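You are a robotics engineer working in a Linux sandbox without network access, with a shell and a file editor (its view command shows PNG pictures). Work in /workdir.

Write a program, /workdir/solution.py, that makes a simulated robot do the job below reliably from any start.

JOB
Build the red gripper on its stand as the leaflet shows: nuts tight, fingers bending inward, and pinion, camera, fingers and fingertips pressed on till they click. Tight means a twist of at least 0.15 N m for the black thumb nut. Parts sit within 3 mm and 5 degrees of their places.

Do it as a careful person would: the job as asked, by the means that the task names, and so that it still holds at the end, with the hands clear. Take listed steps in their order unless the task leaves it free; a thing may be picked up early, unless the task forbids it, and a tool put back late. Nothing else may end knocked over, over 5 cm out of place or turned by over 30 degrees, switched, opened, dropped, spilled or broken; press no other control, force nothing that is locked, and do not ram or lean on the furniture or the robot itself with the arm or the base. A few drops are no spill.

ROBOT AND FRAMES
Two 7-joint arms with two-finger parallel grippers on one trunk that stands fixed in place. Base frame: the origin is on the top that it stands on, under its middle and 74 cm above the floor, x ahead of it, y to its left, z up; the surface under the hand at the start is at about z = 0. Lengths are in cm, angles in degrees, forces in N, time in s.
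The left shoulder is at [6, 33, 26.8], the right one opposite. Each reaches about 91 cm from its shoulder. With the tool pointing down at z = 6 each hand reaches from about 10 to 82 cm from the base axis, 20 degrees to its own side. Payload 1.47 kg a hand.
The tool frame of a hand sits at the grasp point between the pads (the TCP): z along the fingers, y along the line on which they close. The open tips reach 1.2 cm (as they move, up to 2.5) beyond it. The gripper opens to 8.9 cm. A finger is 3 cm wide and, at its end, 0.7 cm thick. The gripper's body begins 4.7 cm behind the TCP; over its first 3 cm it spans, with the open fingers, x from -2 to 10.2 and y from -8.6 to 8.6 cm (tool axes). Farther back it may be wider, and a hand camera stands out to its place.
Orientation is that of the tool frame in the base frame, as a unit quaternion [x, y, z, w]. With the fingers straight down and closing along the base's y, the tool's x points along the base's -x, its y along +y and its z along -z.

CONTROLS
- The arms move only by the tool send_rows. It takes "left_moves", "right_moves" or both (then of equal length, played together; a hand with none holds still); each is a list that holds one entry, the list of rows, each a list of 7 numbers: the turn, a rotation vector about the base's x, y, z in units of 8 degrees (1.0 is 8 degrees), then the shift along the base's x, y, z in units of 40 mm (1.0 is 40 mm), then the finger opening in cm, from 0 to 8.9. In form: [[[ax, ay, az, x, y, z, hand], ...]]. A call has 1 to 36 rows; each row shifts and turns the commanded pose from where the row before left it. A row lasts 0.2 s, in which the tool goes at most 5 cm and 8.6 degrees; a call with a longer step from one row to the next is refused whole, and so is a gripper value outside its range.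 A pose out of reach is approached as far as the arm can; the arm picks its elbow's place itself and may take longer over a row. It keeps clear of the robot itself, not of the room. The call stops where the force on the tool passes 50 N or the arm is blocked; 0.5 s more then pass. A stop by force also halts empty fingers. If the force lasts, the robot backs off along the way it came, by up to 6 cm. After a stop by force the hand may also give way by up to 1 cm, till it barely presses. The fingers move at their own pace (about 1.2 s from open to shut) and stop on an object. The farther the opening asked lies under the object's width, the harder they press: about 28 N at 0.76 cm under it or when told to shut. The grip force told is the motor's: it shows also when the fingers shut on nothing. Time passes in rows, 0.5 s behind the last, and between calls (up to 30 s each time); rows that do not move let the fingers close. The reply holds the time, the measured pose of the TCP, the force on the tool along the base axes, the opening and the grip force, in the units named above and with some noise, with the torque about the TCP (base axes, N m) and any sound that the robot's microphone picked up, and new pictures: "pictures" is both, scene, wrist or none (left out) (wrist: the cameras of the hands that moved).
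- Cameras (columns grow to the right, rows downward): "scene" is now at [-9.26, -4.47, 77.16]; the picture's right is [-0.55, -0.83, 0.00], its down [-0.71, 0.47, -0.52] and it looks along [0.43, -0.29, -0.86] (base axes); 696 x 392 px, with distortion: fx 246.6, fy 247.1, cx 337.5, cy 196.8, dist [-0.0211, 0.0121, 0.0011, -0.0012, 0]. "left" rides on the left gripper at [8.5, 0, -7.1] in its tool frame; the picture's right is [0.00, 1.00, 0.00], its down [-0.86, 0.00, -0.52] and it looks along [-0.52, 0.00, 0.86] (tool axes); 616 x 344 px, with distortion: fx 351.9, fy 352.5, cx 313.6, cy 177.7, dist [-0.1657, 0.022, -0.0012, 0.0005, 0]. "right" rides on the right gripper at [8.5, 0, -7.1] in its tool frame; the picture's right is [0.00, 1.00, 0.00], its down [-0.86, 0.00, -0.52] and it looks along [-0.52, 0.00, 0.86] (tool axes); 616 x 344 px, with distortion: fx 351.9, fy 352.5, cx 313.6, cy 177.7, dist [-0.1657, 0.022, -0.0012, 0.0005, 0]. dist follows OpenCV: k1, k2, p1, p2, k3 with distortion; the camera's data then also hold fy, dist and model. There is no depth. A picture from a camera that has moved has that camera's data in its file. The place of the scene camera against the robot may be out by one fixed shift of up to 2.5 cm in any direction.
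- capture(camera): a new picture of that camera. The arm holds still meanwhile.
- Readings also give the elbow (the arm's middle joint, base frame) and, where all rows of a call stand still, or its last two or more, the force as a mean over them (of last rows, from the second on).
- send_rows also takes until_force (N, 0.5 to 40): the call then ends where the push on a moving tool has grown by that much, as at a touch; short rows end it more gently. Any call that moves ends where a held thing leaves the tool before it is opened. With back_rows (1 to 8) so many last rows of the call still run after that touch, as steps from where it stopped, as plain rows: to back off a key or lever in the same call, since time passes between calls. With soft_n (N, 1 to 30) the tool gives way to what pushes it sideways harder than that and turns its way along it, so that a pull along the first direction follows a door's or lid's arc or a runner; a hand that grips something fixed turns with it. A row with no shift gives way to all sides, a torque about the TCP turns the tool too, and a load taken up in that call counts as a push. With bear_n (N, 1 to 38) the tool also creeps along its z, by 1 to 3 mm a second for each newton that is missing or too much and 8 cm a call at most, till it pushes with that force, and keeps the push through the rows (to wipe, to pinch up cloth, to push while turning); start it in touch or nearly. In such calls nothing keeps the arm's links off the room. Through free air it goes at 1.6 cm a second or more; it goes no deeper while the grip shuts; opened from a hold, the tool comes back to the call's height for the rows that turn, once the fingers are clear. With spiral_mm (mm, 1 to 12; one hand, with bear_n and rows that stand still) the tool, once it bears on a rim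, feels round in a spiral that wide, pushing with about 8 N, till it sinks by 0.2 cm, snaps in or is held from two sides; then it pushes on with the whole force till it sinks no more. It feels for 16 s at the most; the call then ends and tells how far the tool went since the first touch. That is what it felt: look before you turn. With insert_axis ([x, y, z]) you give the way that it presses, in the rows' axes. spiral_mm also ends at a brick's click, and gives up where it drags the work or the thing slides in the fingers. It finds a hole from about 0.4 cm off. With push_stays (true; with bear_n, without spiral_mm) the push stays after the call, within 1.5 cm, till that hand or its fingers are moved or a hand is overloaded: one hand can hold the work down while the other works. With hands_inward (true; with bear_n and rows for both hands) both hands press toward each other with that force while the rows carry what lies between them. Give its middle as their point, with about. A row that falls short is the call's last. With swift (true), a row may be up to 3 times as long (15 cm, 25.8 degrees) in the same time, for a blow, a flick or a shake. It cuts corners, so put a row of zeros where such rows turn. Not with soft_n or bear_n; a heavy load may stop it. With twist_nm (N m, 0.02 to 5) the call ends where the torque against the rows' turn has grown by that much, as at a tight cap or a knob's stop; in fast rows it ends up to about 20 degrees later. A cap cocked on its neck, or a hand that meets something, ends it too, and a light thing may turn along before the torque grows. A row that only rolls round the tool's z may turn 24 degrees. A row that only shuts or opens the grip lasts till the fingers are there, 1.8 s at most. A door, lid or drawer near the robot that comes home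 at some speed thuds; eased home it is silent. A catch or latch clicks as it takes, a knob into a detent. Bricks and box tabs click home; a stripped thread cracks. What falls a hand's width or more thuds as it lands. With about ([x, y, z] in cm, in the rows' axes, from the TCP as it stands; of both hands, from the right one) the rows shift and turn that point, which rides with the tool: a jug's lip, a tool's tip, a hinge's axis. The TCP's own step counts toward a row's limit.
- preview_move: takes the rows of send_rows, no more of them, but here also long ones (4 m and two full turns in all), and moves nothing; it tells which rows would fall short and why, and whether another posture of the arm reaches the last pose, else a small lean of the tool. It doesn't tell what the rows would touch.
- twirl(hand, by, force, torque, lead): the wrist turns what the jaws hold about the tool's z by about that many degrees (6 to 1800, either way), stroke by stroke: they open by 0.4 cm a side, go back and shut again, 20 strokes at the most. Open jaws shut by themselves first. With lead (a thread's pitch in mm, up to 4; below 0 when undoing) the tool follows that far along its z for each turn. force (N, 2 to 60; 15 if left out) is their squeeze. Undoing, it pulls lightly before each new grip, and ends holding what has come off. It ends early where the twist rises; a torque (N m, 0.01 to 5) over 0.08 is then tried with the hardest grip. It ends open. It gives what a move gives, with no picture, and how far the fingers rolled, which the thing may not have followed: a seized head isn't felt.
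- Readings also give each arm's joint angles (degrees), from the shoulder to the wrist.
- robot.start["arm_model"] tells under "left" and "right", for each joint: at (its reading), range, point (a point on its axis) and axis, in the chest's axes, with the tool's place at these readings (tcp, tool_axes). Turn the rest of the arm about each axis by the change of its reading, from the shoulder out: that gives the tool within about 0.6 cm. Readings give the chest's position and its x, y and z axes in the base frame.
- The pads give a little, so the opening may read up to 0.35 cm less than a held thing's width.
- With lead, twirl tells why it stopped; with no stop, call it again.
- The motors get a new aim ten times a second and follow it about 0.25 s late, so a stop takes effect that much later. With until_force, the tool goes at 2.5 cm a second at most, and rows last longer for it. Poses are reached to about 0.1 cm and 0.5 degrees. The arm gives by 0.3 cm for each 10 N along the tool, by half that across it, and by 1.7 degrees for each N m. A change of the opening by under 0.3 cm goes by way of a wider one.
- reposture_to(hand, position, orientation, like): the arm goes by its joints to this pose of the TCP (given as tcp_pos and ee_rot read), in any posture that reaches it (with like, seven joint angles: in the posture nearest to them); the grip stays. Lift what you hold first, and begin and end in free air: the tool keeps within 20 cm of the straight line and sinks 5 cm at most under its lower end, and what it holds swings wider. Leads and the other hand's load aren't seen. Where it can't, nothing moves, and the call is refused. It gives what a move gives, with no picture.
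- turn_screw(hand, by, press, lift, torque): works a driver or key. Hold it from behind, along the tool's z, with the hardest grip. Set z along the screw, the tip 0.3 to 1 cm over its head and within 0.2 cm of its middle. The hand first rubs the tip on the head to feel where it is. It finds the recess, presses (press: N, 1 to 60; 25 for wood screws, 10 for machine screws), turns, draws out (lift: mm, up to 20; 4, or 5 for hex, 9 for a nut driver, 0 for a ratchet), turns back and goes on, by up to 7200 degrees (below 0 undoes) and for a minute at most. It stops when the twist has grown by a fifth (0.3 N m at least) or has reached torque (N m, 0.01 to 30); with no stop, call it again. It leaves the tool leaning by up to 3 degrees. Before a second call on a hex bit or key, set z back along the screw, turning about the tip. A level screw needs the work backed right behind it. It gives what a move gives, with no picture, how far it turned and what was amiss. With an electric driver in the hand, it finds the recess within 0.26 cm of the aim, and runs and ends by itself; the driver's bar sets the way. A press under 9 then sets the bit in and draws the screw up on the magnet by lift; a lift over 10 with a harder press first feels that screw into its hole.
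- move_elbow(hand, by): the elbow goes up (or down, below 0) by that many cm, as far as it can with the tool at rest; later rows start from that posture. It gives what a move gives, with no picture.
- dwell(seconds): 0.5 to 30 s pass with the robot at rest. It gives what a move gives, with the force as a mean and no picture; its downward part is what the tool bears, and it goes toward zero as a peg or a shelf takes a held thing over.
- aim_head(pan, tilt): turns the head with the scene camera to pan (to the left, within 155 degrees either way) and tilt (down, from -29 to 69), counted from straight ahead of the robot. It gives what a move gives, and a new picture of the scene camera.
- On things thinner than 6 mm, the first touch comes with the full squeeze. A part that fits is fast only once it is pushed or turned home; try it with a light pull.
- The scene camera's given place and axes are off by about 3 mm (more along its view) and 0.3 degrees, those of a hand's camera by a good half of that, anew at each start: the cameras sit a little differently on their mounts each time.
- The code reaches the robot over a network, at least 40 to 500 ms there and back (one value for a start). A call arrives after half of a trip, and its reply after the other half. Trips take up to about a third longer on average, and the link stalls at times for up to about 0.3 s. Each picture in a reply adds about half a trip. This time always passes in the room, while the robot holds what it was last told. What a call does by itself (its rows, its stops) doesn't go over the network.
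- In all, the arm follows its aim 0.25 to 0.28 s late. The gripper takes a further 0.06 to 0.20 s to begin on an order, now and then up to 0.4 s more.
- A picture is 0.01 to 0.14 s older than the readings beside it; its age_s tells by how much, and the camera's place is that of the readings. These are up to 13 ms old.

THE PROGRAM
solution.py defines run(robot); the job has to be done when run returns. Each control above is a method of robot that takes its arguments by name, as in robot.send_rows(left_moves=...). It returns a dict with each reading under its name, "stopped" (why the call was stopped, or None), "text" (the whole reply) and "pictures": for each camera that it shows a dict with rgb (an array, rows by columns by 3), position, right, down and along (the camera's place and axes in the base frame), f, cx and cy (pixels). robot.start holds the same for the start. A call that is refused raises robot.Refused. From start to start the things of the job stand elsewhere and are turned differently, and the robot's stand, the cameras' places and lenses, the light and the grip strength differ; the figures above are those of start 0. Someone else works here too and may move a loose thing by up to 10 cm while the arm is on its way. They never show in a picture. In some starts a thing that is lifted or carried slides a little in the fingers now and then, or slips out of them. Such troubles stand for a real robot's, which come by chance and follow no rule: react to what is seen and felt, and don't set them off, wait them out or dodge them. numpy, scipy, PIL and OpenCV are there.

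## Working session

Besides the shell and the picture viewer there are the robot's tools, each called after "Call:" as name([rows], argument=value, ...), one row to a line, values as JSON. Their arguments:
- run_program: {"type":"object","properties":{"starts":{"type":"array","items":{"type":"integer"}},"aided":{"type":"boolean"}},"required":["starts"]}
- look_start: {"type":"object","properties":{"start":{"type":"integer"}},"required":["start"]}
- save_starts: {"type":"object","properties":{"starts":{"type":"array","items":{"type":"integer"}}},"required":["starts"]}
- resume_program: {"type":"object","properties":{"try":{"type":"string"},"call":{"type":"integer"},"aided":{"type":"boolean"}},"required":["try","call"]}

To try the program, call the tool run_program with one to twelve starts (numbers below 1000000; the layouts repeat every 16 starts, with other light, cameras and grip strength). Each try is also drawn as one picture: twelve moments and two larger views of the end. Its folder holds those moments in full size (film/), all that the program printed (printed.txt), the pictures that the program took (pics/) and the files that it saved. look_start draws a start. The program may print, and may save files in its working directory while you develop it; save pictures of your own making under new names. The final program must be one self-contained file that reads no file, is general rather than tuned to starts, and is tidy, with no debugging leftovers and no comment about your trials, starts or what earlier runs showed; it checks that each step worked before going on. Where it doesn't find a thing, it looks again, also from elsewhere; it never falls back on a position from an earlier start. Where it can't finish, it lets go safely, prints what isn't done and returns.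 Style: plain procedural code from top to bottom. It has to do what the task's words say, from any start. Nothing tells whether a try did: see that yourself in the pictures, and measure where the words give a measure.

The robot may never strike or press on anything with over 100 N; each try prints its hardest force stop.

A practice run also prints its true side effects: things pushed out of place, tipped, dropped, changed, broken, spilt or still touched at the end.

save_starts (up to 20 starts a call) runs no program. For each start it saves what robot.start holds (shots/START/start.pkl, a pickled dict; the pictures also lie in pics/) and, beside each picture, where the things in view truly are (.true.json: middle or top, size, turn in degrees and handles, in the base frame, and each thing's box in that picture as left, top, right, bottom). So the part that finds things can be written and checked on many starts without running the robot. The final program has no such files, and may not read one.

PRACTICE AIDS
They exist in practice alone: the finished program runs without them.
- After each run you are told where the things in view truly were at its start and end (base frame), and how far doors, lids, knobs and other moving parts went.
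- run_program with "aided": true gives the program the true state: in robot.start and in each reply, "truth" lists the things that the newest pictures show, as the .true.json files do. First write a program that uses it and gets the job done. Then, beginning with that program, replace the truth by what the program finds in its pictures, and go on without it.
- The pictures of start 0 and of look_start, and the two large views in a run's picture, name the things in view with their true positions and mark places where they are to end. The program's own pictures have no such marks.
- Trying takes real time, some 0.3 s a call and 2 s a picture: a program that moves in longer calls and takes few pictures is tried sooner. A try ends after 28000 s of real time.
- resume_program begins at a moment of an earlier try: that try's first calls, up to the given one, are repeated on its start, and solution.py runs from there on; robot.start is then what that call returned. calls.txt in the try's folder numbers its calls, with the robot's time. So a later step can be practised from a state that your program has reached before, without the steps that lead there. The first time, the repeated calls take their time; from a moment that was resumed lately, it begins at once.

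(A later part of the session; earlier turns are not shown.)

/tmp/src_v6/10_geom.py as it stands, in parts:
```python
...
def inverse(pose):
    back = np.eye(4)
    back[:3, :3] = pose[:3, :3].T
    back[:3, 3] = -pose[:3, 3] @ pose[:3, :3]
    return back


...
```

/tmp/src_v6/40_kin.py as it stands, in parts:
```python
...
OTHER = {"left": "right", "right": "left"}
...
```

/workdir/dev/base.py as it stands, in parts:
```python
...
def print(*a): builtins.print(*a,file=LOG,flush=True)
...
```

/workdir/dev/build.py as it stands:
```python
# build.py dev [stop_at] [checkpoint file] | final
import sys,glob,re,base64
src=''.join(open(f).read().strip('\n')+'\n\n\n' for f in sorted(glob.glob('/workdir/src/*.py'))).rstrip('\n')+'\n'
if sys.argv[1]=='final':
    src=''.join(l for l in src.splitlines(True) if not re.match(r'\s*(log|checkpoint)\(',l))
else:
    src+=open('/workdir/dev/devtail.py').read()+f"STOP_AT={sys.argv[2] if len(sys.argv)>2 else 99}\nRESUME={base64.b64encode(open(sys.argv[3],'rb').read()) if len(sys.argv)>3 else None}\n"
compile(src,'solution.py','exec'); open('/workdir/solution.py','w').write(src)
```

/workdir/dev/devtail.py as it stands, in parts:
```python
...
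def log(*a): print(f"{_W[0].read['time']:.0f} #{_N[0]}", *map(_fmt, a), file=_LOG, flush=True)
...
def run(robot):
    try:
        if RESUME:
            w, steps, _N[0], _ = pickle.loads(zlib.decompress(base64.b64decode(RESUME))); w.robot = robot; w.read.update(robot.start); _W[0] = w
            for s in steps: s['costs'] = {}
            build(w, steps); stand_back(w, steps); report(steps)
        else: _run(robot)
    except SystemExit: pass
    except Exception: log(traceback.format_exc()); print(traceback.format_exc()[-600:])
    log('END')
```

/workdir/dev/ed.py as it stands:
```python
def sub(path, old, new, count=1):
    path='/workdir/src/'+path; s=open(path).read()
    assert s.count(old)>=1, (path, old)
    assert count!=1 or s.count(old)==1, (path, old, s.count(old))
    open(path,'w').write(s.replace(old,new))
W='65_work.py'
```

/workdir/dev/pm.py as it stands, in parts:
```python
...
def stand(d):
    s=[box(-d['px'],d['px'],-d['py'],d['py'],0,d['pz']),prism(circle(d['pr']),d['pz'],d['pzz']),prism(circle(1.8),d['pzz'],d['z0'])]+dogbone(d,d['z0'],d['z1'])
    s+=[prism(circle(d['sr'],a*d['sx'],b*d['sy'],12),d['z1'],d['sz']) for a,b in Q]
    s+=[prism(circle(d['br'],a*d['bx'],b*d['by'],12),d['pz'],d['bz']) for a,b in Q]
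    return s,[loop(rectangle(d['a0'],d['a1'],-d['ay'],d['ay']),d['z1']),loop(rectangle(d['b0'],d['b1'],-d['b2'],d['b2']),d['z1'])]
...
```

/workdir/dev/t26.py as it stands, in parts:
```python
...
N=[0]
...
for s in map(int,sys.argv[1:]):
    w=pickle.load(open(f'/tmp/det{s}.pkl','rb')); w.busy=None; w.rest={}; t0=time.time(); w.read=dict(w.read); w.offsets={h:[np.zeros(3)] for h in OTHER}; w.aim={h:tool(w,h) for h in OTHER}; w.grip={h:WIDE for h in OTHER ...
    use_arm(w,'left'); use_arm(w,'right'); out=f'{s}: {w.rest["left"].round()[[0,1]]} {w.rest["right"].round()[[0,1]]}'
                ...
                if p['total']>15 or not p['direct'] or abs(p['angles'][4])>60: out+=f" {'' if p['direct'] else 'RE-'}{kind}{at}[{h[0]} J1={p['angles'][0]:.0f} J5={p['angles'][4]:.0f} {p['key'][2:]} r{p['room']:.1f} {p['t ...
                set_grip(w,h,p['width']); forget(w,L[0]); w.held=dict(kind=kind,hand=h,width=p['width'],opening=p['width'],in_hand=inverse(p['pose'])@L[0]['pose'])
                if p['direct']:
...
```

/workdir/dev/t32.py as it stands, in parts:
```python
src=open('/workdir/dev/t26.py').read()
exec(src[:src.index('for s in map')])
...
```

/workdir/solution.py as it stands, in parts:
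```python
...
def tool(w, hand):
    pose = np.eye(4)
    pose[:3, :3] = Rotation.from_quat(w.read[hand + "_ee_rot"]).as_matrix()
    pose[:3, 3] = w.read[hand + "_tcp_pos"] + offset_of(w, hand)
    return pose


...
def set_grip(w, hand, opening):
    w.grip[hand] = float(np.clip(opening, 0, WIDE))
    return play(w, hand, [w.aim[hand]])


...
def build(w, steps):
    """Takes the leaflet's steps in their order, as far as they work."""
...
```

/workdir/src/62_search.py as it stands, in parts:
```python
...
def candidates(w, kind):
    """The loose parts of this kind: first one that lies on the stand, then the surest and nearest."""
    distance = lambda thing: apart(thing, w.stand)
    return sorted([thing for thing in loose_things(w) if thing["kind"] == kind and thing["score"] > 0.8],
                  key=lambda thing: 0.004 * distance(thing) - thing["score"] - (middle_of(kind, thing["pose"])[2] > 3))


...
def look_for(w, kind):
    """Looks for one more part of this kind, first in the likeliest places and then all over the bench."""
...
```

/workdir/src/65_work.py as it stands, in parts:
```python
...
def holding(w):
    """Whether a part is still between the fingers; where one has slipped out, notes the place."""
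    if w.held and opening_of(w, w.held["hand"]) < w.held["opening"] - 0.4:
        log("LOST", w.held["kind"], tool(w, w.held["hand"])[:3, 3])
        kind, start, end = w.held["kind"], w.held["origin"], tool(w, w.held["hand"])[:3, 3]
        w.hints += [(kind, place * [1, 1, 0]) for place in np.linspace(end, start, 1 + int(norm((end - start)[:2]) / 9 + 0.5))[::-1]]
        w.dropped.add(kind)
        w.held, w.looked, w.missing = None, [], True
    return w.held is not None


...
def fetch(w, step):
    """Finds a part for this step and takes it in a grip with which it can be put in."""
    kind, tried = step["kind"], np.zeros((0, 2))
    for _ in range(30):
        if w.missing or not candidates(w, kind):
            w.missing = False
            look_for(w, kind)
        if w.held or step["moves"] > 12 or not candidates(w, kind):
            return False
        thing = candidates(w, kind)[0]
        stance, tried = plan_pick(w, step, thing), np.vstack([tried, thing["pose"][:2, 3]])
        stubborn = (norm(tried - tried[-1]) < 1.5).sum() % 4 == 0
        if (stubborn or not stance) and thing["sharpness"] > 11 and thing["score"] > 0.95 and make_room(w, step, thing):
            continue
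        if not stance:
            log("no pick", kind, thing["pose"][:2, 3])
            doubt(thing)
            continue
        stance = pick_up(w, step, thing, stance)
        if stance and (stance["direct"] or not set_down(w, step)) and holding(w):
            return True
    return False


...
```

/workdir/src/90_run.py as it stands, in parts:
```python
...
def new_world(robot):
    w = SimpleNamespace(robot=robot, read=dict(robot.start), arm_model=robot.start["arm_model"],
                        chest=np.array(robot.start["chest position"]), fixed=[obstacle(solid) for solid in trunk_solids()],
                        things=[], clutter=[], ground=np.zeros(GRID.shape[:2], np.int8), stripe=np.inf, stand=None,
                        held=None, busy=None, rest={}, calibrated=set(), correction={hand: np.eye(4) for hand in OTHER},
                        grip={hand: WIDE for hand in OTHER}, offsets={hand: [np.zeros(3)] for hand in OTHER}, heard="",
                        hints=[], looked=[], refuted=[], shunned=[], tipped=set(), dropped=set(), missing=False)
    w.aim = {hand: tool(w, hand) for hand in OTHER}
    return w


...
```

```bash
cd /workdir && cat > /tmp/e4.py <<'EOF'
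exec(open('/workdir/dev/ed.py').read())
sub(W,'''        w.dropped.add(kind)
        w.held, w.looked, w.missing = None, [], True
''','''        w.dropped.add(kind)
        w.missing.append(kind)
        w.held, w.looked = None, []
''')
sub(W,'''        if w.missing or not candidates(w, kind):
            w.missing = False
            look_for(w, kind)
''','''        if w.missing or not candidates(w, kind):
            look_for(w, w.missing.pop() if w.missing else kind)
''')
sub('90_run.py','dropped=set(), missing=False)','dropped=set(), missing=[])')
s=open('/workdir/dev/devtail.py').read()
s=s.replace("            for s in steps: s['costs'] = {}\n","""            for s in steps: s['costs'] = {}
            for a, b in dict(refuted=[], looked=[], dropped=set(), missing=[]).items(): w.__dict__.setdefault(a, b)
""")
open('/workdir/dev/devtail.py','w').write(s)
s=open('/workdir/dev/t26.py').read()
s=s.replace("w.calibrated=set(OTHER); N[0]=0","w.calibrated=set(OTHER); N[0]=0; w.refuted=[]; w.looked=[]; w.dropped=set(); w.missing=[]")
s=s.replace("in_hand=inverse(p['pose'])@L[0]['pose'])","in_hand=inverse(p['pose'])@L[0]['pose'],slid=0)")
open('/workdir/dev/t26.py','w').write(s)
EOF
python3 /tmp/e4.py && python3 dev/build.py dev && cat dev/sv.py dev/lib.py | head -40; ls /tmp/det*.pkl | wc -l; (python3 dev/t26.py 6 0 > /tmp/o1 2>&1 & python3 dev/t26.py 15 4 > /tmp/o2 2>&1; wait; cat /tmp/o1 /tmp/o2)
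```

```text
exec(open('/workdir/dev/lib.py').read())
def survey_data(s):
    p=[x for x in glob.glob(f'/workdir/runs/0[01][09]_start{s}') if x.split('/')[-1][:3] in('009','010')][0]
    d=pickle.load(open(p+'/views.pkl','rb'))
    for v in d['views']+d['overviews']: v['tone']=cv2.GaussianBlur(np.sqrt(v['rgb'].astype(np.float32)+10),(0,0),0.6)
    w=fake(s); w.bench,w.bounds,w.overviews=d['bench'],d['bounds'],d['overviews']; w.things=[]; w.held=None
    w.fixed=[obstacle(x) for x in trunk_solids()]+[obstacle(box(-300,300,w.bounds[1,1]-2,400,-10,300),w.bench)]
    return w,d['views']
import json,time
np.set_printoptions(precision=2,suppress=True,linewidth=200)
def prepared(s):
    w,vs=survey_data(s); w.stripe=999; w.robot=types.SimpleNamespace(start=w.read)
    for v in w.overviews: v['arms']=np.vstack([np.vstack([arm_balls(w,h,joints(w,h))[1][0],[[*carry(tool(w,h),[2,0,-7]),11],[*SHOULDERS[h],27,9]]]) for h in OTHER])
    sh=shades(w.overviews[-1]['rgb'],1.5).reshape(-1,3); w.bench_shade={None:np.median(sh[sh[:,1]>np.percentile(sh[:,1],85)],0)}
    learn_bench(w,vs); n=len(w.fixed); w.dbg=[]; find_leaflets(w,vs); w.stand=find_stand(w,vs); print(s,len(w.fixed)-n,w.stand[:2,3],round(yaw_of(w.stand),1),w.dbg)
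    w.stand=add_thing(w,dict(kind='stand',pose=w.stand,built=True)); w.hints=[]; w.tipped=set(); w.shunned=[]
    return w,vs
NAMES={'servo motor':'servo','motor driver':'driver','spacer sleeve':'sleeve','guide deck':'deck','slotted cover':'cover','toothed slider':'slider','black thumb nut':'nut','brass pinion':'pinion','gripper finger':'finger','rubber fingertip':'fingertip'}
def truth(s):
    out={}
    for f in glob.glob(f'/workdir/shots/{s}/pics/*.true.json'):
        for t in json.load(open(f))['things']:
            if t['name'] in NAMES: out[tuple(t['centre'])]=(NAMES[t['name']],np.array(t['centre']),t['yaw'])
    return list(out.values())
import glob,sys,pickle,types
sys.path.insert(0,'/workdir/dev')
for _f in sorted(glob.glob('/workdir/src/*.py')): exec(compile(open(_f).read(),_f,'exec'))
from cam import crop,grid,load
log=lambda *a:None
def fake(s):
    d=pickle.load(open(f'/workdir/shots/{s}/start.pkl','rb'))
    return types.SimpleNamespace(arm_model=d['arm_model'],chest=np.array(d['chest position']),read=d)
def draw(view,m,pose,im,M=None,col=(0,255,0),blockers=(),r=12):
    loc=inverse(view['pose'])@pose; idx=edge_points(view,m,loc,blockers); uv=pixels(view,carry(loc,m['points'][idx]))
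    if M is not None: uv=uv@M[:,:2].T+M[:,2]
    for u in uv: cv2.circle(im,(int(u[0]*16),int(u[1]*16)),r,col,-1,cv2.LINE_AA,4)
    return im
16
6: [-100.   -3.] [-100.   -3.] servo[ 16 -25][l J1=76 J5=18 (-15, 0, 0) r1.6 18] RE-sleeve[ 7 -4][r J1=73 J5=55 (-30, 0, 0) r0.5 24] nut[ 21 -39][r J1=18 J5=172 (0, 0, 0) r1.9 15] RE-fingertip[ 11 -41][r J1=-80 J5=10 (-36, 0.9, 0) r0.4 22] 127 moves 32s
0: [-100.   -3.] [-100.   -3.] sleeve[ 22 -43][r J1=-41 J5=18 (-15, 0.45, 0.7) r0.5 16] sleeve[ 10 -46][r J1=-32 J5=165 (0, 0, 0) r1.4 14] RE-sleeve[ 17 -25][r J1=35 J5=1 (-30, 0, 0) r3.7 17] MISSING-pinion RE-slider[ 20 -32][r J1=17 J5=-12 (-30, 0, 0) r3.7 17] RE-nut[ 10 -42][r J1=-70 J5=3 (-36, 0, 0) r1.5 19] 114 moves 29s
15: [-100.   -3.] [ 20. -21.] sleeve[14 22][r J1=82 J5=0 (0, 0, 0) r1.0 15] cover[ 19 -25][l J1=78 J5=0 (0, -0.9, 0) r0.4 17] RE-nut[-6 -6][r J1=109 J5=-48 (-15, 0, 0) r0.7 25] 129 moves 37s
4: [-100.   -3.] [-100.   -3.] RE-deck[ 2 48][l J1=-88 J5=-15 (-30, 0, 0) r3.2 18] RE-slider[24 43][l J1=-20 J5=-19 (15, 0, 0) r4.0 16] RE-finger[17 10][l J1=64 J5=-0 (0, 0, 0) r1.4 21] fingertip[11 -1][r J1=76 J5=28 (-15, 0, 0) r0.6 16] 125 moves 38s
```

```bash
cd /workdir && ls runs/023_start38/cp* runs/023_start47/cp* runs/023_start23/cp* runs/023_start29/cp* runs/023_start26/cp* | xargs -n1 basename | tr '\n' ' '; python3 dev/build.py dev 8 runs/023_start38/cp6_195.pkl
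```

```text
cp0_33.pkl cp1_58.pkl cp0_29.pkl cp10_289.pkl cp11_306.pkl cp12_329.pkl cp13_351.pkl cp14_375.pkl cp15_396.pkl cp16_412.pkl cp17_429.pkl cp18_448.pkl cp19_465.pkl cp1_52.pkl cp2_81.pkl cp3_102.pkl cp4_118.pkl cp5_146.pkl cp6_207.pkl cp7_242.pkl cp8_257.pkl cp9_274.pkl cp0_36.pkl cp10_258.pkl cp11_274.pkl cp12_293.pkl cp13_311.pkl cp14_343.pkl cp15_362.pkl cp16_381.pkl cp17_400.pkl cp18_416.pkl cp19_444.pkl cp1_59.pkl cp2_76.pkl cp3_91.pkl cp4_108.pkl cp5_134.pkl cp6_155.pkl cp7_172.pkl cp8_214.pkl cp9_242.pkl cp0_33.pkl cp1_58.pkl cp2_105.pkl cp3_121.pkl cp4_153.pkl cp5_178.pkl cp6_195.pkl cp0_30.pkl cp10_210.pkl cp1_55.pkl cp2_72.pkl cp3_86.pkl cp4_111.pkl cp5_128.pkl cp6_144.pkl cp7_160.pkl cp8_177.pkl cp9_192.pkl 
```

Call:
resume_program(try="023_start38", call=195, aided=true)

```text
start 38: the program ran to its end; ended at 440 s after 36 calls; force stops 0; side effects: none; picture: runs/024_start38/film.png
truly, at the start (base frame, cm): servo motor middle [15.6, -25.3, 2.5], turned 1.0 degrees; motor driver middle [21.3, -14.6, 1.6], turned 106.0 degrees; spacer sleeve middle [42.8, -18.2, 1.1], turned -10.0 degrees; spacer sleeve middle [21.2, -5.6, 1.1], turned 180.0 degrees; spacer sleeve middle [35.1, 10.8, 1.1], turned -138.0 degrees; spacer sleeve middle [7.0, -3.3, 1.1], turned 57.0 degrees; guide deck middle [33.0, -8.8, 0.8], turned -102.0 degrees; slotted cover middle [31.7, -44.8, 0.7], turned -121.0 degrees; toothed slider middle [20.9, 9.1, 1.6], turned -180.0 degrees; toothed slider middle [24.8, -66.1, 1.6], turned 116.0 degrees; black thumb nut middle [34.2, -67.0, 1.0], turned -26.0 degrees; black thumb nut middle [35.5, -58.2, 1.0], turned 127.0 degrees; black thumb nut middle [22.9, -57.4, 1.0], turned 38.0 degrees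; black thumb nut middle [20.6, -38.5, 1.0], turned 142.0 degrees; brass pinion middle [18.0, -20.3, 0.5], turned -169.0 degrees; gripper finger middle [37.4, -26.0, 2.9], turned 136.0 degrees
truly, at the end (base frame, cm): servo motor middle [29.3, -27.1, 4.9], turned -90.0 degrees; motor driver middle [29.4, -31.7, 4.0], turned -90.0 degrees; spacer sleeve middle [26.2, -34.2, 4.9], turned 149.0 degrees; spacer sleeve middle [52.1, -57.9, 1.1], turned -120.0 degrees; guide deck middle [29.3, -28.0, 6.8], turned -90.0 degrees; slotted cover middle [31.7, -44.8, 0.7], turned -121.0 degrees; toothed slider middle [20.9, 9.1, 1.6], turned -180.0 degrees; toothed slider middle [24.8, -66.1, 1.6], turned 116.0 degrees; black thumb nut middle [34.2, -67.0, 1.0], turned -26.0 degrees; black thumb nut middle [35.5, -58.2, 1.0], turned 127.0 degrees; black thumb nut middle [22.9, -57.4, 1.0], turned 38.0 degrees; black thumb nut middle [20.6, -38.5, 1.0], turned 142.0 degrees; brass pinion middle [29.3, -28.1, 7.1], turned -164.0 degrees; gripper finger middle [37.4, -26.0, 2.9], turned 136.0 degrees; gripper finger middle [42.0, -67.7, 2.9], turned -126.0 degrees; rubber fingertip middle [10.3, -40.6, 1.0], turned -7.0 degrees
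```

```bash
cd /workdir; cut -c1-200 runs/024_start38/log.txt
```

```text
377 #195 === STEP 6 deck cpu 0.687
377 #195 fetch deck right [32.979 -8.935] 0.000 1.277 (0 0 0 0 0) [ 42   5   0 152   0  23 -36] True 4.493 4.000
381 #198   seen (([33.025 -8.994] 0.926 0.741 0.000))
386 #199   down False [ 0.052  0.003 -0.016]
388 #200   grip 4.980 28.000 (-0.500 0.200 0.600)
388 #201   load deck [-0.087  0.014  0.     0.     0.    -0.116] 0.649
390 #202 bring [ 29.311 -28.186  14.658] [ 12 -34   0 173   0  41 -78] 2.287 1.951
393 #205   stand [ 29.291 -28.096  -0.001] [-0.007 -0.032 -0.001 -0.001 -0.     0.063] 0.790
393 #205   load deck [0.004 0.    0.    0.    0.    0.   ] 0.644
394 #207   stand [ 29.272 -28.115  -0.002] [ 0.019 -0.02  -0.002 -0.    -0.    -0.029] 0.826
394 #207   load deck [0.005 0.    0.    0.    0.    0.   ] 0.629
400 #208   sink 4 [0.057 0.005 0.006] (-0.800 -0.800 0.900) (0.060 0.000 0.010) True 
403 #211   stand [ 29.276 -28.119   0.003] [ 0.004  0.004  0.003 -0.003 -0.003  0.016] 0.742
403 #211   built deck [ 0.018  0.05   0.    -0.203] 0.723
403 #211   fastened True True
403 #211 === STEP 7 pinion cpu 1.673
403 #211 fetch pinion left [ 17.99  -20.507] 0.000 1.358 (0 0 0 0 0) [  77   31    0  110    0   39 -103] True 13.939 2.508
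419 #218   seen (([ 17.94  -20.256] 0.966 0.478 0.250))
423 #219   down False [0.051 0.029 0.039]
424 #220   grip 1.870 27.800 (0.400 0.300 0.500)
424 #221   load pinion [-0.013  0.008 -0.    -0.    -0.     0.   ] 0.473
427 #222 bring [ 29.332 -28.09   15.036] [  69   44    0   75    0   61 -110] 4.606 0.477
430 #225   stand [ 29.151 -28.05    0.015] [-0.069 -0.125  0.015 -0.002 -0.001  0.049] 0.559
430 #225   built servo [0.03 0.05 0.   0.  ] 0.724
430 #225   load pinion [-0.019  0.     0.    -0.    -0.     0.   ] 0.468
432 #227   stand [ 29.184 -28.037   0.03 ] [-0.013  0.033  0.03  -0.004 -0.001 -0.008] 0.575
432 #227   load pinion [-0.023  0.     0.     0.     0.     0.   ] 0.466
436 #228   sink 4 [ 0.016 -0.058  0.067] (0.500 0.500 0.500) (0.050 -0.020 -0.010) True heard: snap
440 #231   stand [ 29.183 -28.049   0.017] [ 0.012 -0.001  0.017 -0.002 -0.     0.019] 0.553
440 #231   built pinion [ 0.034  0.028 -0.     0.   ] 0.588
440 #231   fastened True True
440 #231 === STEP 8 slider cpu 4.781
440 #231 END
```

```bash
cd /workdir && grep -c LOST runs/02[23]*/log.txt | tr '\n' ' '; grep -h "LOST" runs/02[23]*/log.txt; cat >> dev/devtail.py <<'EOF'
# practice only: let go of parts on purpose, to exercise the recovery
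DROP = 0; _PLAN = [None]; _DICE = [None]; _TRUTH = [None]
def _drop(w, where):
    hand = w.held['hand']; g = w.grip[hand]; _PLAN[0] = None
    log('FORCED', where, w.held['kind'], tool(w, hand)[:3, 3])
    set_grip(w, hand, w.held['opening'] + 0.8); set_grip(w, hand, g)
_mount, _withdraw, _follow_leg, _bring = mount, withdraw, follow_leg, bring
def mount(w, step):
    if _DICE[0] is None: _DICE[0] = np.random.default_rng(int(abs(w.stand['pose'][:2, 3].sum()) * 1e6))
    _PLAN[0] = _DICE[0].choice(['lift', 'carry', 'stand'], p=[0.45, 0.25, 0.3]) if _DICE[0].random() < DROP else None
    return _mount(w, step)
def withdraw(w, stance):
    _withdraw(w, stance)
    if w.held and _PLAN[0] == 'lift': _drop(w, 'lift')
def follow_leg(w, hand, start, end, pose, limit):
    if w.held and _PLAN[0] == 'carry':
        middle = start + (end - start) * _DICE[0].uniform(0.2, 0.9)
        if _follow_leg(w, hand, start, middle, None, limit) and w.held and _PLAN[0]: _drop(w, 'carry'); start = middle
    return _follow_leg(w, hand, start, end, pose, limit)
def bring(w, step):
    stance = _bring(w, step)
    if stance and w.held and _PLAN[0] == 'stand': _drop(w, 'stand')
    return stance
_look2 = look
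def look(w, hand):
    v = _look2(w, hand)
    if w.read.get('truth') and w.dropped: print(_N[0], 'TRUTH', w.read['truth'], file=_CALLS, flush=True)
    return v
EOF
python3 - <<'EOF'
s=open('/workdir/dev/devtail.py').read()
s=s.replace("""        if _follow_leg(w, hand, start, middle, None, limit) and w.held and _PLAN[0]: _drop(w, 'carry'); start = middle
""","""        _PLAN[0] = None
        if _follow_leg(w, hand, start, middle, None, limit): _drop(w, 'carry'); start = middle
""")
open('/workdir/dev/devtail.py','w').write(s)
s=open('/workdir/dev/build.py').read()
s=s.replace("import sys,glob,re,base64","import sys,glob,re,base64,os").replace('f"STOP_AT=','f"DROP={os.environ.get(\'DROP\',0)}\\nSTOP_AT=')
open('/workdir/dev/build.py','w').write(s)
EOF
DROP=1 python3 dev/build.py dev 4; tail -3 solution.py
```

```text
runs/022_start16/log.txt:0 runs/022_start17/log.txt:0 runs/022_start18/log.txt:0 runs/022_start19/log.txt:0 runs/022_start20/log.txt:0 runs/022_start21/log.txt:0 runs/022_start22/log.txt:0 runs/022_start24/log.txt:0 runs/022_start25/log.txt:0 runs/022_start27/log.txt:0 runs/022_start30/log.txt:0 runs/022_start31/log.txt:0 runs/023_start23/log.txt:1 runs/023_start26/log.txt:0 runs/023_start28/log.txt:2 runs/023_start29/log.txt:1 runs/023_start32/log.txt:0 runs/023_start33/log.txt:0 runs/023_start34/log.txt:1 runs/023_start35/log.txt:0 runs/023_start36/log.txt:0 runs/023_start37/log.txt:0 runs/023_start38/log.txt:1 runs/023_start47/log.txt:1 160 #74 LOST servo [17.922 19.47  11.431]
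428 #179 LOST deck [ 56.    -25.949   9.83 ]
1561 #420 LOST camera [21.592 35.287 10.024]
265 #117 LOST sleeve [ 15.25  -12.129  10.167]
343 #168 LOST sleeve [24.39  21.71  12.665]
447 #227 LOST deck [ 29.265 -27.941  14.68 ]
454 #253 LOST cover [29.215 16.188 14.66 ]
DROP=1
STOP_AT=4
RESUME=None
```

Call:
run_program(starts=[49,51,53,55,57,60], aided=true)

```text
start 49: the program ran to its end; ended at 1556 s after 707 calls; force stops 0; side effects: none; picture: runs/025_start49/film.png
truly, at the start (base frame, cm): servo motor middle [19.5, -12.6, 2.5], turned 179.0 degrees; motor driver middle [20.9, 35.7, 1.6], turned -88.0 degrees; spacer sleeve middle [7.4, 20.4, 1.1], turned 151.0 degrees; spacer sleeve middle [12.1, 18.1, 1.1], turned -71.0 degrees; spacer sleeve middle [30.7, 26.1, 1.1], turned -50.0 degrees; guide deck middle [38.4, 31.5, 0.8], turned -80.0 degrees; slotted cover middle [32.1, -3.8, 0.7], turned 179.0 degrees; toothed slider middle [24.4, 29.9, 1.6], turned 94.0 degrees; toothed slider middle [28.6, -22.1, 1.6], turned 70.0 degrees; black thumb nut middle [12.5, 23.5, 1.0], turned -150.0 degrees; black thumb nut middle [28.0, -16.0, 1.0], turned 85.0 degrees; black thumb nut middle [19.1, 6.0, 1.0], turned -164.0 degrees; black thumb nut middle [23.5, -27.6, 1.0], turned -173.0 degrees; brass pinion middle [39.1, 16.6, 0.5], turned 148.0 degrees; gripper finger middle [11.9, 6.8, 2.9], turned -147.0 degrees; rubber fingertip middle [16.7, 13.5, 1.0], turned -179.0 degrees
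truly, at the end (base frame, cm): servo motor middle [29.3, 12.9, 4.9], turned -90.0 degrees; motor driver middle [29.3, 8.4, 4.0], turned 90.0 degrees; spacer sleeve middle [32.4, 18.1, 4.9], turned 179.0 degrees; spacer sleeve middle [51.4, -17.8, 0.7], turned -174.0 degrees; spacer sleeve middle [11.8, 62.1, 1.1], turned 93.0 degrees; spacer sleeve middle [32.5, 5.8, 4.9], turned -12.0 degrees; guide deck middle [38.4, 31.5, 0.8], turned -80.0 degrees; slotted cover middle [32.1, -3.8, 0.7], turned 179.0 degrees; toothed slider middle [24.4, 29.9, 1.5], turned 93.0 degrees; toothed slider middle [28.6, -22.1, 1.6], turned 70.0 degrees; black thumb nut middle [12.5, 23.5, 1.0], turned -150.0 degrees; black thumb nut middle [28.0, -16.0, 1.0], turned 85.0 degrees; black thumb nut middle [19.1, 6.0, 1.0], turned -164.0 degrees; black thumb nut middle [23.5, -27.6, 1.0], turned -173.0 degrees; brass pinion middle [39.1, 16.6, 0.5], turned 148.0 degrees; gripper finger middle [11.9, 6.8, 2.9], turned -147.0 degrees
Not done: these parts are not on the stand: sleeve, sleeve, sleeve, deck, pinion, slider, slider, cover, nut, nut, nut, nut, camera, finger, finger, fingertip, fingertip

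start 51: the program ran to its end; ended at 466 s after 237 calls; force stops 0; side effects: none; picture: runs/025_start51/film.png
truly, at the start (base frame, cm): servo motor middle [17.1, -24.9, 2.5], turned -86.0 degrees; motor driver middle [11.3, -12.4, 1.6], turned -15.0 degrees; spacer sleeve middle [38.1, -20.7, 1.1], turned 86.0 degrees; spacer sleeve middle [38.4, -24.2, 1.1], turned -17.0 degrees; spacer sleeve middle [45.2, -8.9, 1.1], turned -109.0 degrees; spacer sleeve middle [13.9, -19.8, 1.1], turned -123.0 degrees; guide deck middle [37.0, -10.3, 0.8], turned -86.0 degrees; slotted cover middle [32.7, -45.2, 0.7], turned -9.0 degrees; toothed slider middle [21.4, 12.5, 1.6], turned -46.0 degrees; toothed slider middle [49.2, -65.9, 1.6], turned 131.0 degrees; black thumb nut middle [23.2, -34.0, 1.0], turned 65.0 degrees; black thumb nut middle [24.9, -17.7, 1.0], turned -86.0 degrees; brass pinion middle [18.4, -17.6, 0.5], turned -164.0 degrees; gripper finger middle [7.1, -21.3, 2.9], turned -93.0 degrees; rubber fingertip middle [28.6, -15.0, 1.0], turned 10.0 degrees; gripper finger middle [42.9, -29.5, 2.9], turned 67.0 degrees
truly, at the end (base frame, cm):

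start 53: the program ran to its end; ended at 756 s after 256 calls; force stops 0; side effects: none; picture: runs/025_start53/film.png
truly, at the start (base frame, cm): servo motor middle [47.1, 57.0, 2.5], turned 152.0 degrees; motor driver middle [50.5, 48.9, 1.6], turned 43.0 degrees; spacer sleeve middle [35.1, 27.8, 1.1], turned 84.0 degrees; spacer sleeve middle [34.6, 44.8, 1.1], turned -6.0 degrees; spacer sleeve middle [21.9, 26.1, 1.1], turned -110.0 degrees; spacer sleeve middle [26.4, 22.5, 1.1], turned -105.0 degrees; guide deck middle [47.2, 26.8, 0.8], turned -148.0 degrees; slotted cover middle [15.4, 6.4, 0.7], turned -146.0 degrees; toothed slider middle [55.6, 39.7, 1.6], turned 82.0 degrees; toothed slider middle [4.1, 15.0, 1.6], turned 52.0 degrees; black thumb nut middle [5.5, -16.0, 1.0], turned -26.0 degrees; black thumb nut middle [34.3, 0.5, 1.0], turned 82.0 degrees; black thumb nut middle [21.6, 17.5, 1.0], turned -177.0 degrees; black thumb nut middle [6.3, -8.1, 1.0], turned -110.0 degrees; brass pinion middle [39.7, 16.2, 0.5], turned 37.0 degrees; gripper finger middle [28.4, 28.6, 2.9], turned -175.0 degrees
truly, at the end (base frame, cm): servo motor middle [47.1, 57.0, 2.5], turned 152.0 degrees; motor driver middle [26.7, 13.5, 4.6], turned 44.0 degrees; spacer sleeve middle [35.1, 27.8, 1.1], turned 84.0 degrees; spacer sleeve middle [34.6, 44.8, 1.1], turned -6.0 degrees; spacer sleeve middle [21.9, 26.1, 1.1], turned -110.0 degrees; spacer sleeve middle [26.4, 22.5, 1.1], turned -105.0 degrees; guide deck middle [47.2, 26.8, 0.8], turned -148.0 degrees; slotted cover middle [15.4, 6.4, 0.7], turned -146.0 degrees; toothed slider middle [55.6, 39.7, 1.6], turned 82.0 degrees; toothed slider middle [4.1, 15.0, 1.6], turned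 52.0 degrees; black thumb nut middle [5.5, -16.0, 1.0], turned -26.0 degrees; black thumb nut middle [34.3, 0.5, 1.0], turned 82.0 degrees; black thumb nut middle [21.6, 17.5, 1.0], turned -177.0 degrees; black thumb nut middle [6.3, -8.1, 1.0], turned -110.0 degrees; brass pinion middle [39.7, 16.2, 0.5], turned 37.0 degrees; gripper finger middle [28.4, 28.6, 2.9], turned -175.0 degrees
Not done: these parts are not on the stand: driver, servo, sleeve, sleeve, sleeve, sleeve, deck, pinion, slider, slider, cover, nut, nut, nut, nut, camera, finger, finger, fingertip, fingertip

start 55: the program ran to its end; ended at 1379 s after 581 calls; force stops 0; side effects: none; picture: runs/025_start55/film.png
truly, at the start (base frame, cm): servo motor middle [17.8, 19.5, 2.5], turned 63.0 degrees; motor driver middle [31.2, 46.5, 1.6], turned -32.0 degrees; spacer sleeve middle [65.3, 22.7, 1.1], turned 146.0 degrees; spacer sleeve middle [20.7, 25.4, 1.1], turned -84.0 degrees; spacer sleeve middle [26.0, 29.5, 1.1], turned -98.0 degrees; spacer sleeve middle [42.1, 23.6, 1.1], turned 162.0 degrees; guide deck middle [51.9, 21.3, 0.8], turned -129.0 degrees; slotted cover middle [9.0, -16.6, 0.7], turned 50.0 degrees; toothed slider middle [39.7, 33.9, 1.6], turned -65.0 degrees; toothed slider middle [26.4, -18.6, 1.6], turned -42.0 degrees; black thumb nut middle [33.5, 1.4, 1.0], turned -169.0 degrees; black thumb nut middle [13.4, 10.5, 1.0], turned -27.0 degrees; black thumb nut middle [19.6, -12.3, 1.0], turned -39.0 degrees; black thumb nut middle [36.7, 10.4, 1.0], turned -127.0 degrees; brass pinion middle [43.6, 37.9, 0.5], turned -98.0 degrees; gripper finger middle [17.3, 7.1, 2.9], turned -117.0 degrees
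truly, at the end (base frame, cm): servo motor middle [29.9, 16.7, 4.9], turned -135.0 degrees; motor driver middle [26.7, 13.5, 4.0], turned 45.0 degrees; spacer sleeve middle [65.3, 22.7, 1.1], turned 146.0 degrees; spacer sleeve middle [20.7, 25.4, 1.1], turned -84.0 degrees; spacer sleeve middle [16.0, -1.9, 1.1], turned -160.0 degrees; spacer sleeve middle [35.8, 18.3, 4.9], turned -49.0 degrees; guide deck middle [51.9, 21.3, 0.8], turned -129.0 degrees; slotted cover middle [9.0, -16.6, 0.7], turned 50.0 degrees; toothed slider middle [39.7, 33.9, 1.6], turned -65.0 degrees; toothed slider middle [26.4, -18.6, 1.6], turned -42.0 degrees; black thumb nut middle [33.5, 1.4, 1.0], turned -169.0 degrees; black thumb nut middle [13.4, 10.5, 1.0], turned -27.0 degrees; black thumb nut middle [19.6, -12.3, 1.0], turned -39.0 degrees; black thumb nut middle [36.7, 10.4, 1.0], turned -127.0 degrees; brass pinion middle [43.6, 37.9, 0.5], turned -98.0 degrees; gripper finger middle [17.3, 7.1, 2.9], turned -117.0 degrees
Not done: these parts are not on the stand: sleeve, sleeve, sleeve, sleeve, deck, pinion, slider, slider, cover, nut, nut, nut, nut, camera, finger, finger, fingertip, fingertip

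start 57: the program ran to its end; ended at 615 s after 205 calls; force stops 0; side effects: none; picture: runs/025_start57/film.png
truly, at the start (base frame, cm): servo motor middle [11.1, -20.0, 2.5], turned -74.0 degrees; motor driver middle [21.7, -7.7, 1.6], turned -151.0 degrees; spacer sleeve middle [23.6, -23.0, 1.1], turned -159.0 degrees; spacer sleeve middle [27.7, -26.3, 1.1], turned -142.0 degrees; spacer sleeve middle [36.3, -32.4, 1.1], turned -153.0 degrees; spacer sleeve middle [34.6, -22.9, 1.1], turned 82.0 degrees; guide deck middle [41.4, -22.3, 0.8], turned 90.0 degrees; slotted cover middle [39.9, -57.0, 0.7], turned -100.0 degrees; toothed slider middle [17.3, 3.5, 1.6], turned 66.0 degrees; toothed slider middle [38.6, -44.4, 1.6], turned 82.0 degrees; black thumb nut middle [30.8, -80.2, 1.0], turned -123.0 degrees; black thumb nut middle [22.8, -44.4, 1.0], turned 115.0 degrees; black thumb nut middle [16.6, -73.3, 1.0], turned 89.0 degrees; black thumb nut middle [27.7, -55.3, 1.0], turned -41.0 degrees; brass pinion middle [5.9, -23.6, 0.5], turned -90.0 degrees; gripper finger middle [23.9, -64.0, 2.9], turned 88.0 degrees
truly, at the end (base frame, cm): servo motor middle [11.1, -20.0, 2.5], turned -74.0 degrees; motor driver middle [30.6, 16.6, 0.6], turned 113.0 degrees; spacer sleeve middle [23.6, -23.0, 1.1], turned -159.0 degrees; spacer sleeve middle [27.7, -26.3, 1.1], turned -142.0 degrees; spacer sleeve middle [36.3, -32.4, 1.1], turned -153.0 degrees; spacer sleeve middle [34.6, -22.9, 1.1], turned 82.0 degrees; guide deck middle [41.4, -22.3, 0.8], turned 90.0 degrees; slotted cover middle [39.9, -57.0, 0.7], turned -100.0 degrees; toothed slider middle [17.3, 3.5, 1.6], turned 66.0 degrees; toothed slider middle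 [38.6, -44.4, 1.6], turned 82.0 degrees; black thumb nut middle [30.8, -80.2, 1.0], turned -123.0 degrees; black thumb nut middle [22.8, -44.4, 1.0], turned 115.0 degrees; black thumb nut middle [16.6, -73.3, 1.0], turned 89.0 degrees; black thumb nut middle [27.7, -55.3, 1.0], turned -41.0 degrees; brass pinion middle [5.9, -23.6, 0.5], turned -90.0 degrees; gripper finger middle [23.9, -64.0, 2.9], turned 88.0 degrees
Not done: these parts are not on the stand: driver, servo, sleeve, sleeve, sleeve, sleeve, deck, pinion, slider, slider, cover, nut, nut, nut, nut, camera, finger, finger, fingertip, fingertip

start 60: the program ran to its end; ended at 898 s after 309 calls; force stops 0; side effects: none; picture: runs/025_start60/film.png
truly, at the start (base frame, cm): servo motor middle [39.1, 33.9, 2.5], turned 140.0 degrees; motor driver middle [27.8, 27.9, 1.6], turned -172.0 degrees; spacer sleeve middle [38.5, 21.5, 1.1], turned 63.0 degrees; spacer sleeve middle [38.1, 7.0, 1.1], turned 8.0 degrees; spacer sleeve middle [34.0, 50.2, 1.1], turned 128.0 degrees; guide deck middle [14.1, 15.8, 0.8], turned 90.0 degrees; slotted cover middle [31.8, -7.9, 0.7], turned -130.0 degrees; toothed slider middle [30.7, 37.8, 1.6], turned 136.0 degrees; toothed slider middle [12.6, -18.7, 1.6], turned 101.0 degrees; black thumb nut middle [36.0, 16.6, 1.0], turned -160.0 degrees; black thumb nut middle [19.5, 3.5, 1.0], turned -46.0 degrees; black thumb nut middle [43.1, 4.7, 1.0], turned -24.0 degrees; black thumb nut middle [23.4, -28.2, 1.0], turned -16.0 degrees; gripper finger middle [35.7, -33.5, 2.9], turned 143.0 degrees; rubber fingertip middle [42.4, -10.8, 1.0], turned 123.0 degrees; gripper finger middle [42.0, -20.4, 2.9], turned 126.0 degrees
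truly, at the end (base frame, cm): servo motor middle [39.1, 33.9, 2.5], turned 140.0 degrees; motor driver middle [29.4, 9.5, 4.4], turned 95.0 degrees; spacer sleeve middle [38.5, 21.5, 1.1], turned 63.0 degrees; spacer sleeve middle [38.1, 7.0, 1.1], turned 8.0 degrees; spacer sleeve middle [20.3, 39.6, 1.1], turned -59.0 degrees; guide deck middle [14.1, 15.8, 0.8], turned 90.0 degrees; slotted cover middle [31.8, -7.9, 0.7], turned -130.0 degrees; toothed slider middle [30.7, 37.8, 1.6], turned 136.0 degrees; toothed slider middle [12.6, -18.7, 1.6], turned 101.0 degrees; black thumb nut middle [36.0, 16.6, 1.0], turned -160.0 degrees; black thumb nut middle [19.5, 3.5, 1.0], turned -46.0 degrees; black thumb nut middle [43.1, 4.7, 1.0], turned -24.0 degrees; black thumb nut middle [23.4, -28.2, 1.0], turned -16.0 degrees; brass pinion middle [21.7, 49.3, 0.5], turned -86.0 degrees; gripper finger middle [35.7, -33.5, 2.9], turned 143.0 degrees; rubber fingertip middle [42.4, -10.8, 1.0], turned 123.0 degrees
Not done: these parts are not on the stand: driver, servo, sleeve, sleeve, sleeve, sleeve, deck, pinion, slider, slider, cover, nut, nut, nut, nut, camera, finger, finger, fingertip, fingertip
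```

```bash
cd /workdir; for s in 53 57 60; do echo "== $s"; grep -v "  stand \|  load \|  grip " runs/025_start$s/log.txt | cut -c1-190 | head -50; done
```

```text
== 53
67 #33 === STEP 0 driver cpu 15.986
67 #33 fetch driver left [50.761 49.159] 0.000 1.343 (0 0 0 0 0) [-20  18   0 127   0  34 -66] True 6.114 4.000
99 #42 calibrate left 3 [ 0.086  0.051 -0.258  0.04   0.064  0.022  0.093 -0.151 -0.036] 0.773 [29.402 16.173  0.   ]
104 #45   seen (([50.472 49.089] 0.759 0.775 0.250))
111 #46   down False [-0.014  0.014  0.061]
116 #49 bring [26.672 13.655 16.611] [ 43 -19   0 166   0  33  -2] 2.404 0.636
118 #50 FORCED stand driver [26.616 13.604 16.612]
121 #52 LOST driver [26.666 13.614 16.612]
128 #56   peer driver [26.666 13.614  0.   ] True
132 #58   peer driver [31.427 20.709  0.   ] True
132 #58   astray? driver [26.728 13.667  4.599] [-0.354  0.366  0.86 ] 0.693 3.332 3.558 2 26
138 #60   peer driver [26.728 13.667  4.599] True
138 #60   astray? driver [26.73  13.672  4.634] [-0.361  0.363  0.859] 0.639 4.761 4.924 3 18
138 #60 no pick driver [27.3   13.098]
138 #60 no pick driver [27.3   13.098]
147 #62   peer driver [36.188 27.804  0.   ] True
151 #64   peer driver [40.949 34.899  0.   ] True
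151 #64   astray? driver [33.685 20.476  1.522] [0.201 0.482 0.853] 0.611 2.255 2.338 2 30
158 #66   peer driver [33.685 20.476  1.522] True
158 #66   astray? driver [31.098 19.162  2.258] [0.093 0.139 0.986] 0.426 2.927 2.927 2 30
164 #68   peer driver [31.098 19.162  2.258] True
164 #68 no pick driver [27.306 13.055]
171 #70   peer driver [45.71  41.994  0.   ] True
176 #72   peer driver [26.666 22.614  0.   ] True
176 #72   astray? driver [64.821 33.716  1.367] [-0.5    0.444  0.744] 0.617 1.891 1.975 1 30
183 #74   peer driver [64.821 33.716  1.367] True
183 #74   astray? driver [65.377 33.191  2.148] [ 0.578  0.815 -0.051] 0.430 2.192 2.555 1 30
190 #76   peer driver [65.377 33.191  2.148] True
190 #76   astray? driver [64.989 32.724  2.225] [ 0.486  0.873 -0.051] 0.365 2.571 2.746 2 30
200 #78   peer driver [64.989 32.724  2.225] True
200 #78   astray? driver [64.945 32.598  2.353] [-0.082 -0.479  0.874] 0.324 3.761 4.195 3 30
207 #80   peer driver [39.03  39.718  0.   ] True
207 #80   astray? driver [65.399 33.332  1.581] [0.618 0.772 0.148] 0.244 4.171 4.171 3 30
219 #82   peer driver [21.667 17.654  0.   ] True
219 #82 no pick driver [27.253 13.148]
219 #82 no pick driver [27.253 13.148]
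225 #84   peer driver [50.472 49.089  0.   ] True
230 #86   peer driver [35.666 13.614  0.   ] True
230 #86 no pick driver [27.253 13.059]
236 #88   peer driver [17.666 13.614  0.   ] True
240 #90   peer driver [26.666  4.614  0.   ] True
240 #90 no pick driver [27.268 13.074]
246 #92   peer driver [31.427 29.709  0.   ] True
249 #94   peer driver [31.427 11.709  0.   ] True
249 #94 no pick driver [27.261 13.06 ]
256 #96   peer driver [47.15  57.266  0.   ] True
260 #98   peer driver [36.188 27.804  0.   ] True
260 #98   astray? driver [33.88  20.426  7.116] [-0.702  0.704 -0.104] 0.715 1.113 1.259 1 30
266 #100   peer driver [33.88  20.426  7.116] True
266 #100 no pick driver [27.318 13.076]
== 57
72 #33 === STEP 0 driver cpu 18.649
72 #33 fetch driver right [21.804 -7.43 ] 0.000 1.441 (0 0 0 0 0) [ 58  -9   0 163   0  26 -65] True 6.932 2.874
102 #40 calibrate right 3 [-0.138  0.037 -0.363 -0.043 -0.045 -0.004  0.094 -0.187 -0.002] 0.753 [ 29.425 -37.98    0.   ]
110 #43   seen (([21.713 -7.799] 0.941 0.697 0.250))
117 #45   down False [-0.02  -0.001  0.016]
122 #48 bring [ 29.267 -41.679  16.589] [-20 -27   0 172   0  35 -21] 3.059 0.617
124 #49 FORCED carry driver [ 28.862 -29.712  26.008]
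131 #53 LOST driver [ 29.252 -41.672  16.528]
138 #57   peer driver [ 29.252 -41.672   0.   ] True
144 #59   peer driver [ 27.367 -33.204   0.   ] True
144 #59   astray? driver [ 28.693 -41.383   2.192] [0.999 0.029 0.044] 0.677 1.077 1.117 2 30
152 #61   peer driver [ 28.693 -41.383   2.192] True
152 #61   astray? driver [ 29.189 -41.443   1.922] [-0.251 -0.499 -0.829] 0.633 1.090 1.277 3 30
152 #61 no pick driver [ 29.586 -40.654]
152 #61 no pick driver [ 29.586 -40.654]
160 #63   peer driver [ 25.482 -24.736   0.   ] True
165 #65   peer driver [ 23.597 -16.268   0.   ] True
165 #65   astray? driver [ 26.71  -30.242   1.432] [-0.01   0.063 -0.998] 0.491 1.565 1.724 1 30
172 #67   peer driver [ 26.71  -30.242   1.432] True
172 #67 no pick driver [ 29.171 -40.669]
172 #67 no pick driver [ 29.171 -40.669]
179 #69   peer driver [21.713 -7.799  0.   ] True
184 #71   peer driver [ 22.757 -44.455   0.   ] True
184 #71   astray? driver [ 25.508 -33.79    7.681] [-0.319 -0.204  0.926] 0.585 0.597 0.737 1 30
189 #73   peer driver [ 25.508 -33.79    7.681] True
189 #73   astray? driver [ 36.793 -45.589   2.853] [-0.268  0.558  0.786] 0.604 0.698 0.731 1 30
196 #75   peer driver [ 36.793 -45.589   2.853] True
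196 #75 no pick driver [ 29.106 -40.728]
196 #75 no pick driver [ 29.106 -40.728]
201 #77   peer driver [ 38.252 -41.672   0.   ] True
201 #77 no pick driver [ 29.122 -40.719]
201 #77 no pick driver [ 29.122 -40.719]
206 #79   peer driver [ 29.252 -50.672   0.   ] True
206 #79 no pick driver [ 29.117 -40.703]
206 #79 no pick driver [ 29.117 -40.703]
212 #81   peer driver [ 25.482 -24.736   0.   ] True
216 #83   peer driver [ 18.367 -33.204   0.   ] True
216 #83   astray? driver [ 27.863 -30.439   2.326] [1.    0.001 0.02 ] 0.457 1.002 1.026 1 30
224 #85   peer driver [ 27.863 -30.439   2.326] True
224 #85   astray? driver [ 28.2   -33.4     1.715] [ 0.998 -0.053 -0.017] 0.608 1.017 1.310 2 30
230 #87   peer driver [ 36.367 -33.204   0.   ] True
230 #87   astray? driver [ 29.019 -30.196   1.877] [-0.004  0.001  1.   ] 0.349 1.259 1.309 3 30
237 #89   peer driver [ 29.019 -30.196   1.877] True
237 #89   astray? driver [ 29.442 -32.879   0.982] [-0.999 -0.004 -0.041] 0.422 1.804 2.070 4 30
244 #91   peer driver [ 10.987 -20.111   0.   ] True
244 #91   astray? driver [ 29.011 -30.197   1.868] [-0.002 -0.     1.   ] 0.345 2.084 2.195 4 30
253 #93   peer driver [ 23.597 -16.268   0.   ] True
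253 #93   astray? driver [ 27.827 -33.06    1.379] [-0.988 -0.096 -0.123] 0.427 1.965 2.150 3 30
265 #95   peer driver [ 27.639 -55.431   0.   ] True
265 #95   astray? driver [ 27.988 -33.202   1.076] [-0.975 -0.147 -0.166] 0.450 2.072 2.417 3 30
== 60
74 #37 === STEP 0 driver cpu 16.789
74 #37 fetch driver right [27.865 27.762] 0.000 1.290 (0 0 0 0 0) [ 70  46   0  80   0  53 -28] True 8.490 4.000
100 #44 calibrate right 3 [ 0.1    0.122 -0.132  0.107 -0.082 -0.078 -0.119  0.088 -0.133] 0.734 [29.213 11.801  0.   ]
105 #47   seen (([27.829 27.767] 0.774 0.782 0.250))
111 #48   down False [ 0.125 -0.054 -0.024]
115 #51 bring [29.226  8.301 16.545] [ 61  15   0 127   1  38  60] 3.300 0.565
120 #53 FORCED stand driver [29.252  8.261 16.536]
122 #55 LOST driver [29.242  8.231 16.566]
131 #59   peer driver [29.242  8.231  0.   ] True
135 #61   peer driver [28.535 17.999  0.   ] True
135 #61   astray? driver [29.38   9.438  4.372] [0.075 0.996 0.05 ] 0.676 3.370 3.681 2 30
143 #63   peer driver [29.38   9.438  4.372] True
143 #63   astray? driver [28.718  9.746  3.505] [0.06  0.987 0.146] 0.506 4.691 5.035 3 30
143 #63 no pick driver [28.623  8.186]
143 #63 fetch driver left [24.044 67.063] 0.000 0.879 (0 0 0 0 0) [-62   5   0 146   0  28   5] True 5.962 1.589
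172 #74 calibrate left 3 [-0.043  0.059 -0.091  0.036  0.101  0.07  -0.02  -0.155  0.044] 0.672 [29.301 11.92   0.   ]
179 #78   seen (([24.185 67.035] 0.700 0.296 0.243))
185 #79   down False [ 0.021 -0.063 -0.046]
191 #82 fetch driver left [24.185 67.035] 0.000 0.889 (0 0 0 0 0) [-62   5   0 146   0  28   6] True 8.613 1.455
192 #84   seen (([24.18  67.031] 0.700 0.269 0.231))
198 #85   down False [-0.075 -0.056 -0.012]
203 #88 fetch driver left [24.18  67.031] 0.000 0.850 (0 0 -15 0 0) [ -64    1    0  159  -16    6 -159] True 10.771 3.289
208 #90   seen ()
214 #93   peer driver [27.829 27.767  0.   ] True
218 #95   peer driver [35.99  16.515  0.   ] True
218 #95   astray? driver [30.913  8.942  2.037] [-0.1   -0.929  0.357] 0.547 2.164 2.601 2 30
223 #97   peer driver [30.913  8.942  2.037] True
223 #97   astray? driver [30.645 10.909  3.346] [-0.006  0.595  0.804] 0.513 3.646 3.906 3 22
223 #97 no pick driver [30.654  9.969]
232 #99   peer driver [28.535 17.999  0.   ] True
232 #99 no pick driver [28.495  8.172]
236 #101   peer driver [22.745 13.88   0.   ] True
236 #101 no pick driver [28.594  8.245]
240 #103   peer driver [38.242  8.231  0.   ] True
244 #105   peer driver [20.242  8.231  0.   ] True
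244 #105 no pick driver [28.611  8.172]
247 #107   peer driver [29.242 -0.769  0.   ] True
252 #109   peer driver [19.149 35.354  0.   ] True
252 #109   astray? driver [26.56  22.963  5.762] [0.299 0.518 0.802] 0.623 1.120 1.180 1 30
257 #111   peer driver [26.56  22.963  5.762] True
257 #111   astray? driver [31.662  8.706  1.886] [ 0.327 -0.366 -0.871] 0.768 0.964 1.161 2 30
267 #113   peer driver [27.829 27.767  0.   ] True
267 #113   astray? driver [28.471 18.444  1.463] [-0.446  0.527  0.723] 0.429 2.008 2.139 3 30
274 #115   peer driver [28.471 18.444  1.463] True
274 #115   astray? driver [28.364 17.042  1.318] [0.999 0.019 0.028] 0.460 2.708 2.879 4 30
284 #117   peer driver [28.364 17.042  1.318] True
284 #117 no pick driver [30.691  9.941]
284 #117 no pick driver [28.502  8.147]
289 #119   peer driver [19.535 17.999  0.   ] True
293 #121   peer driver [27.829 36.767  0.   ] True
```

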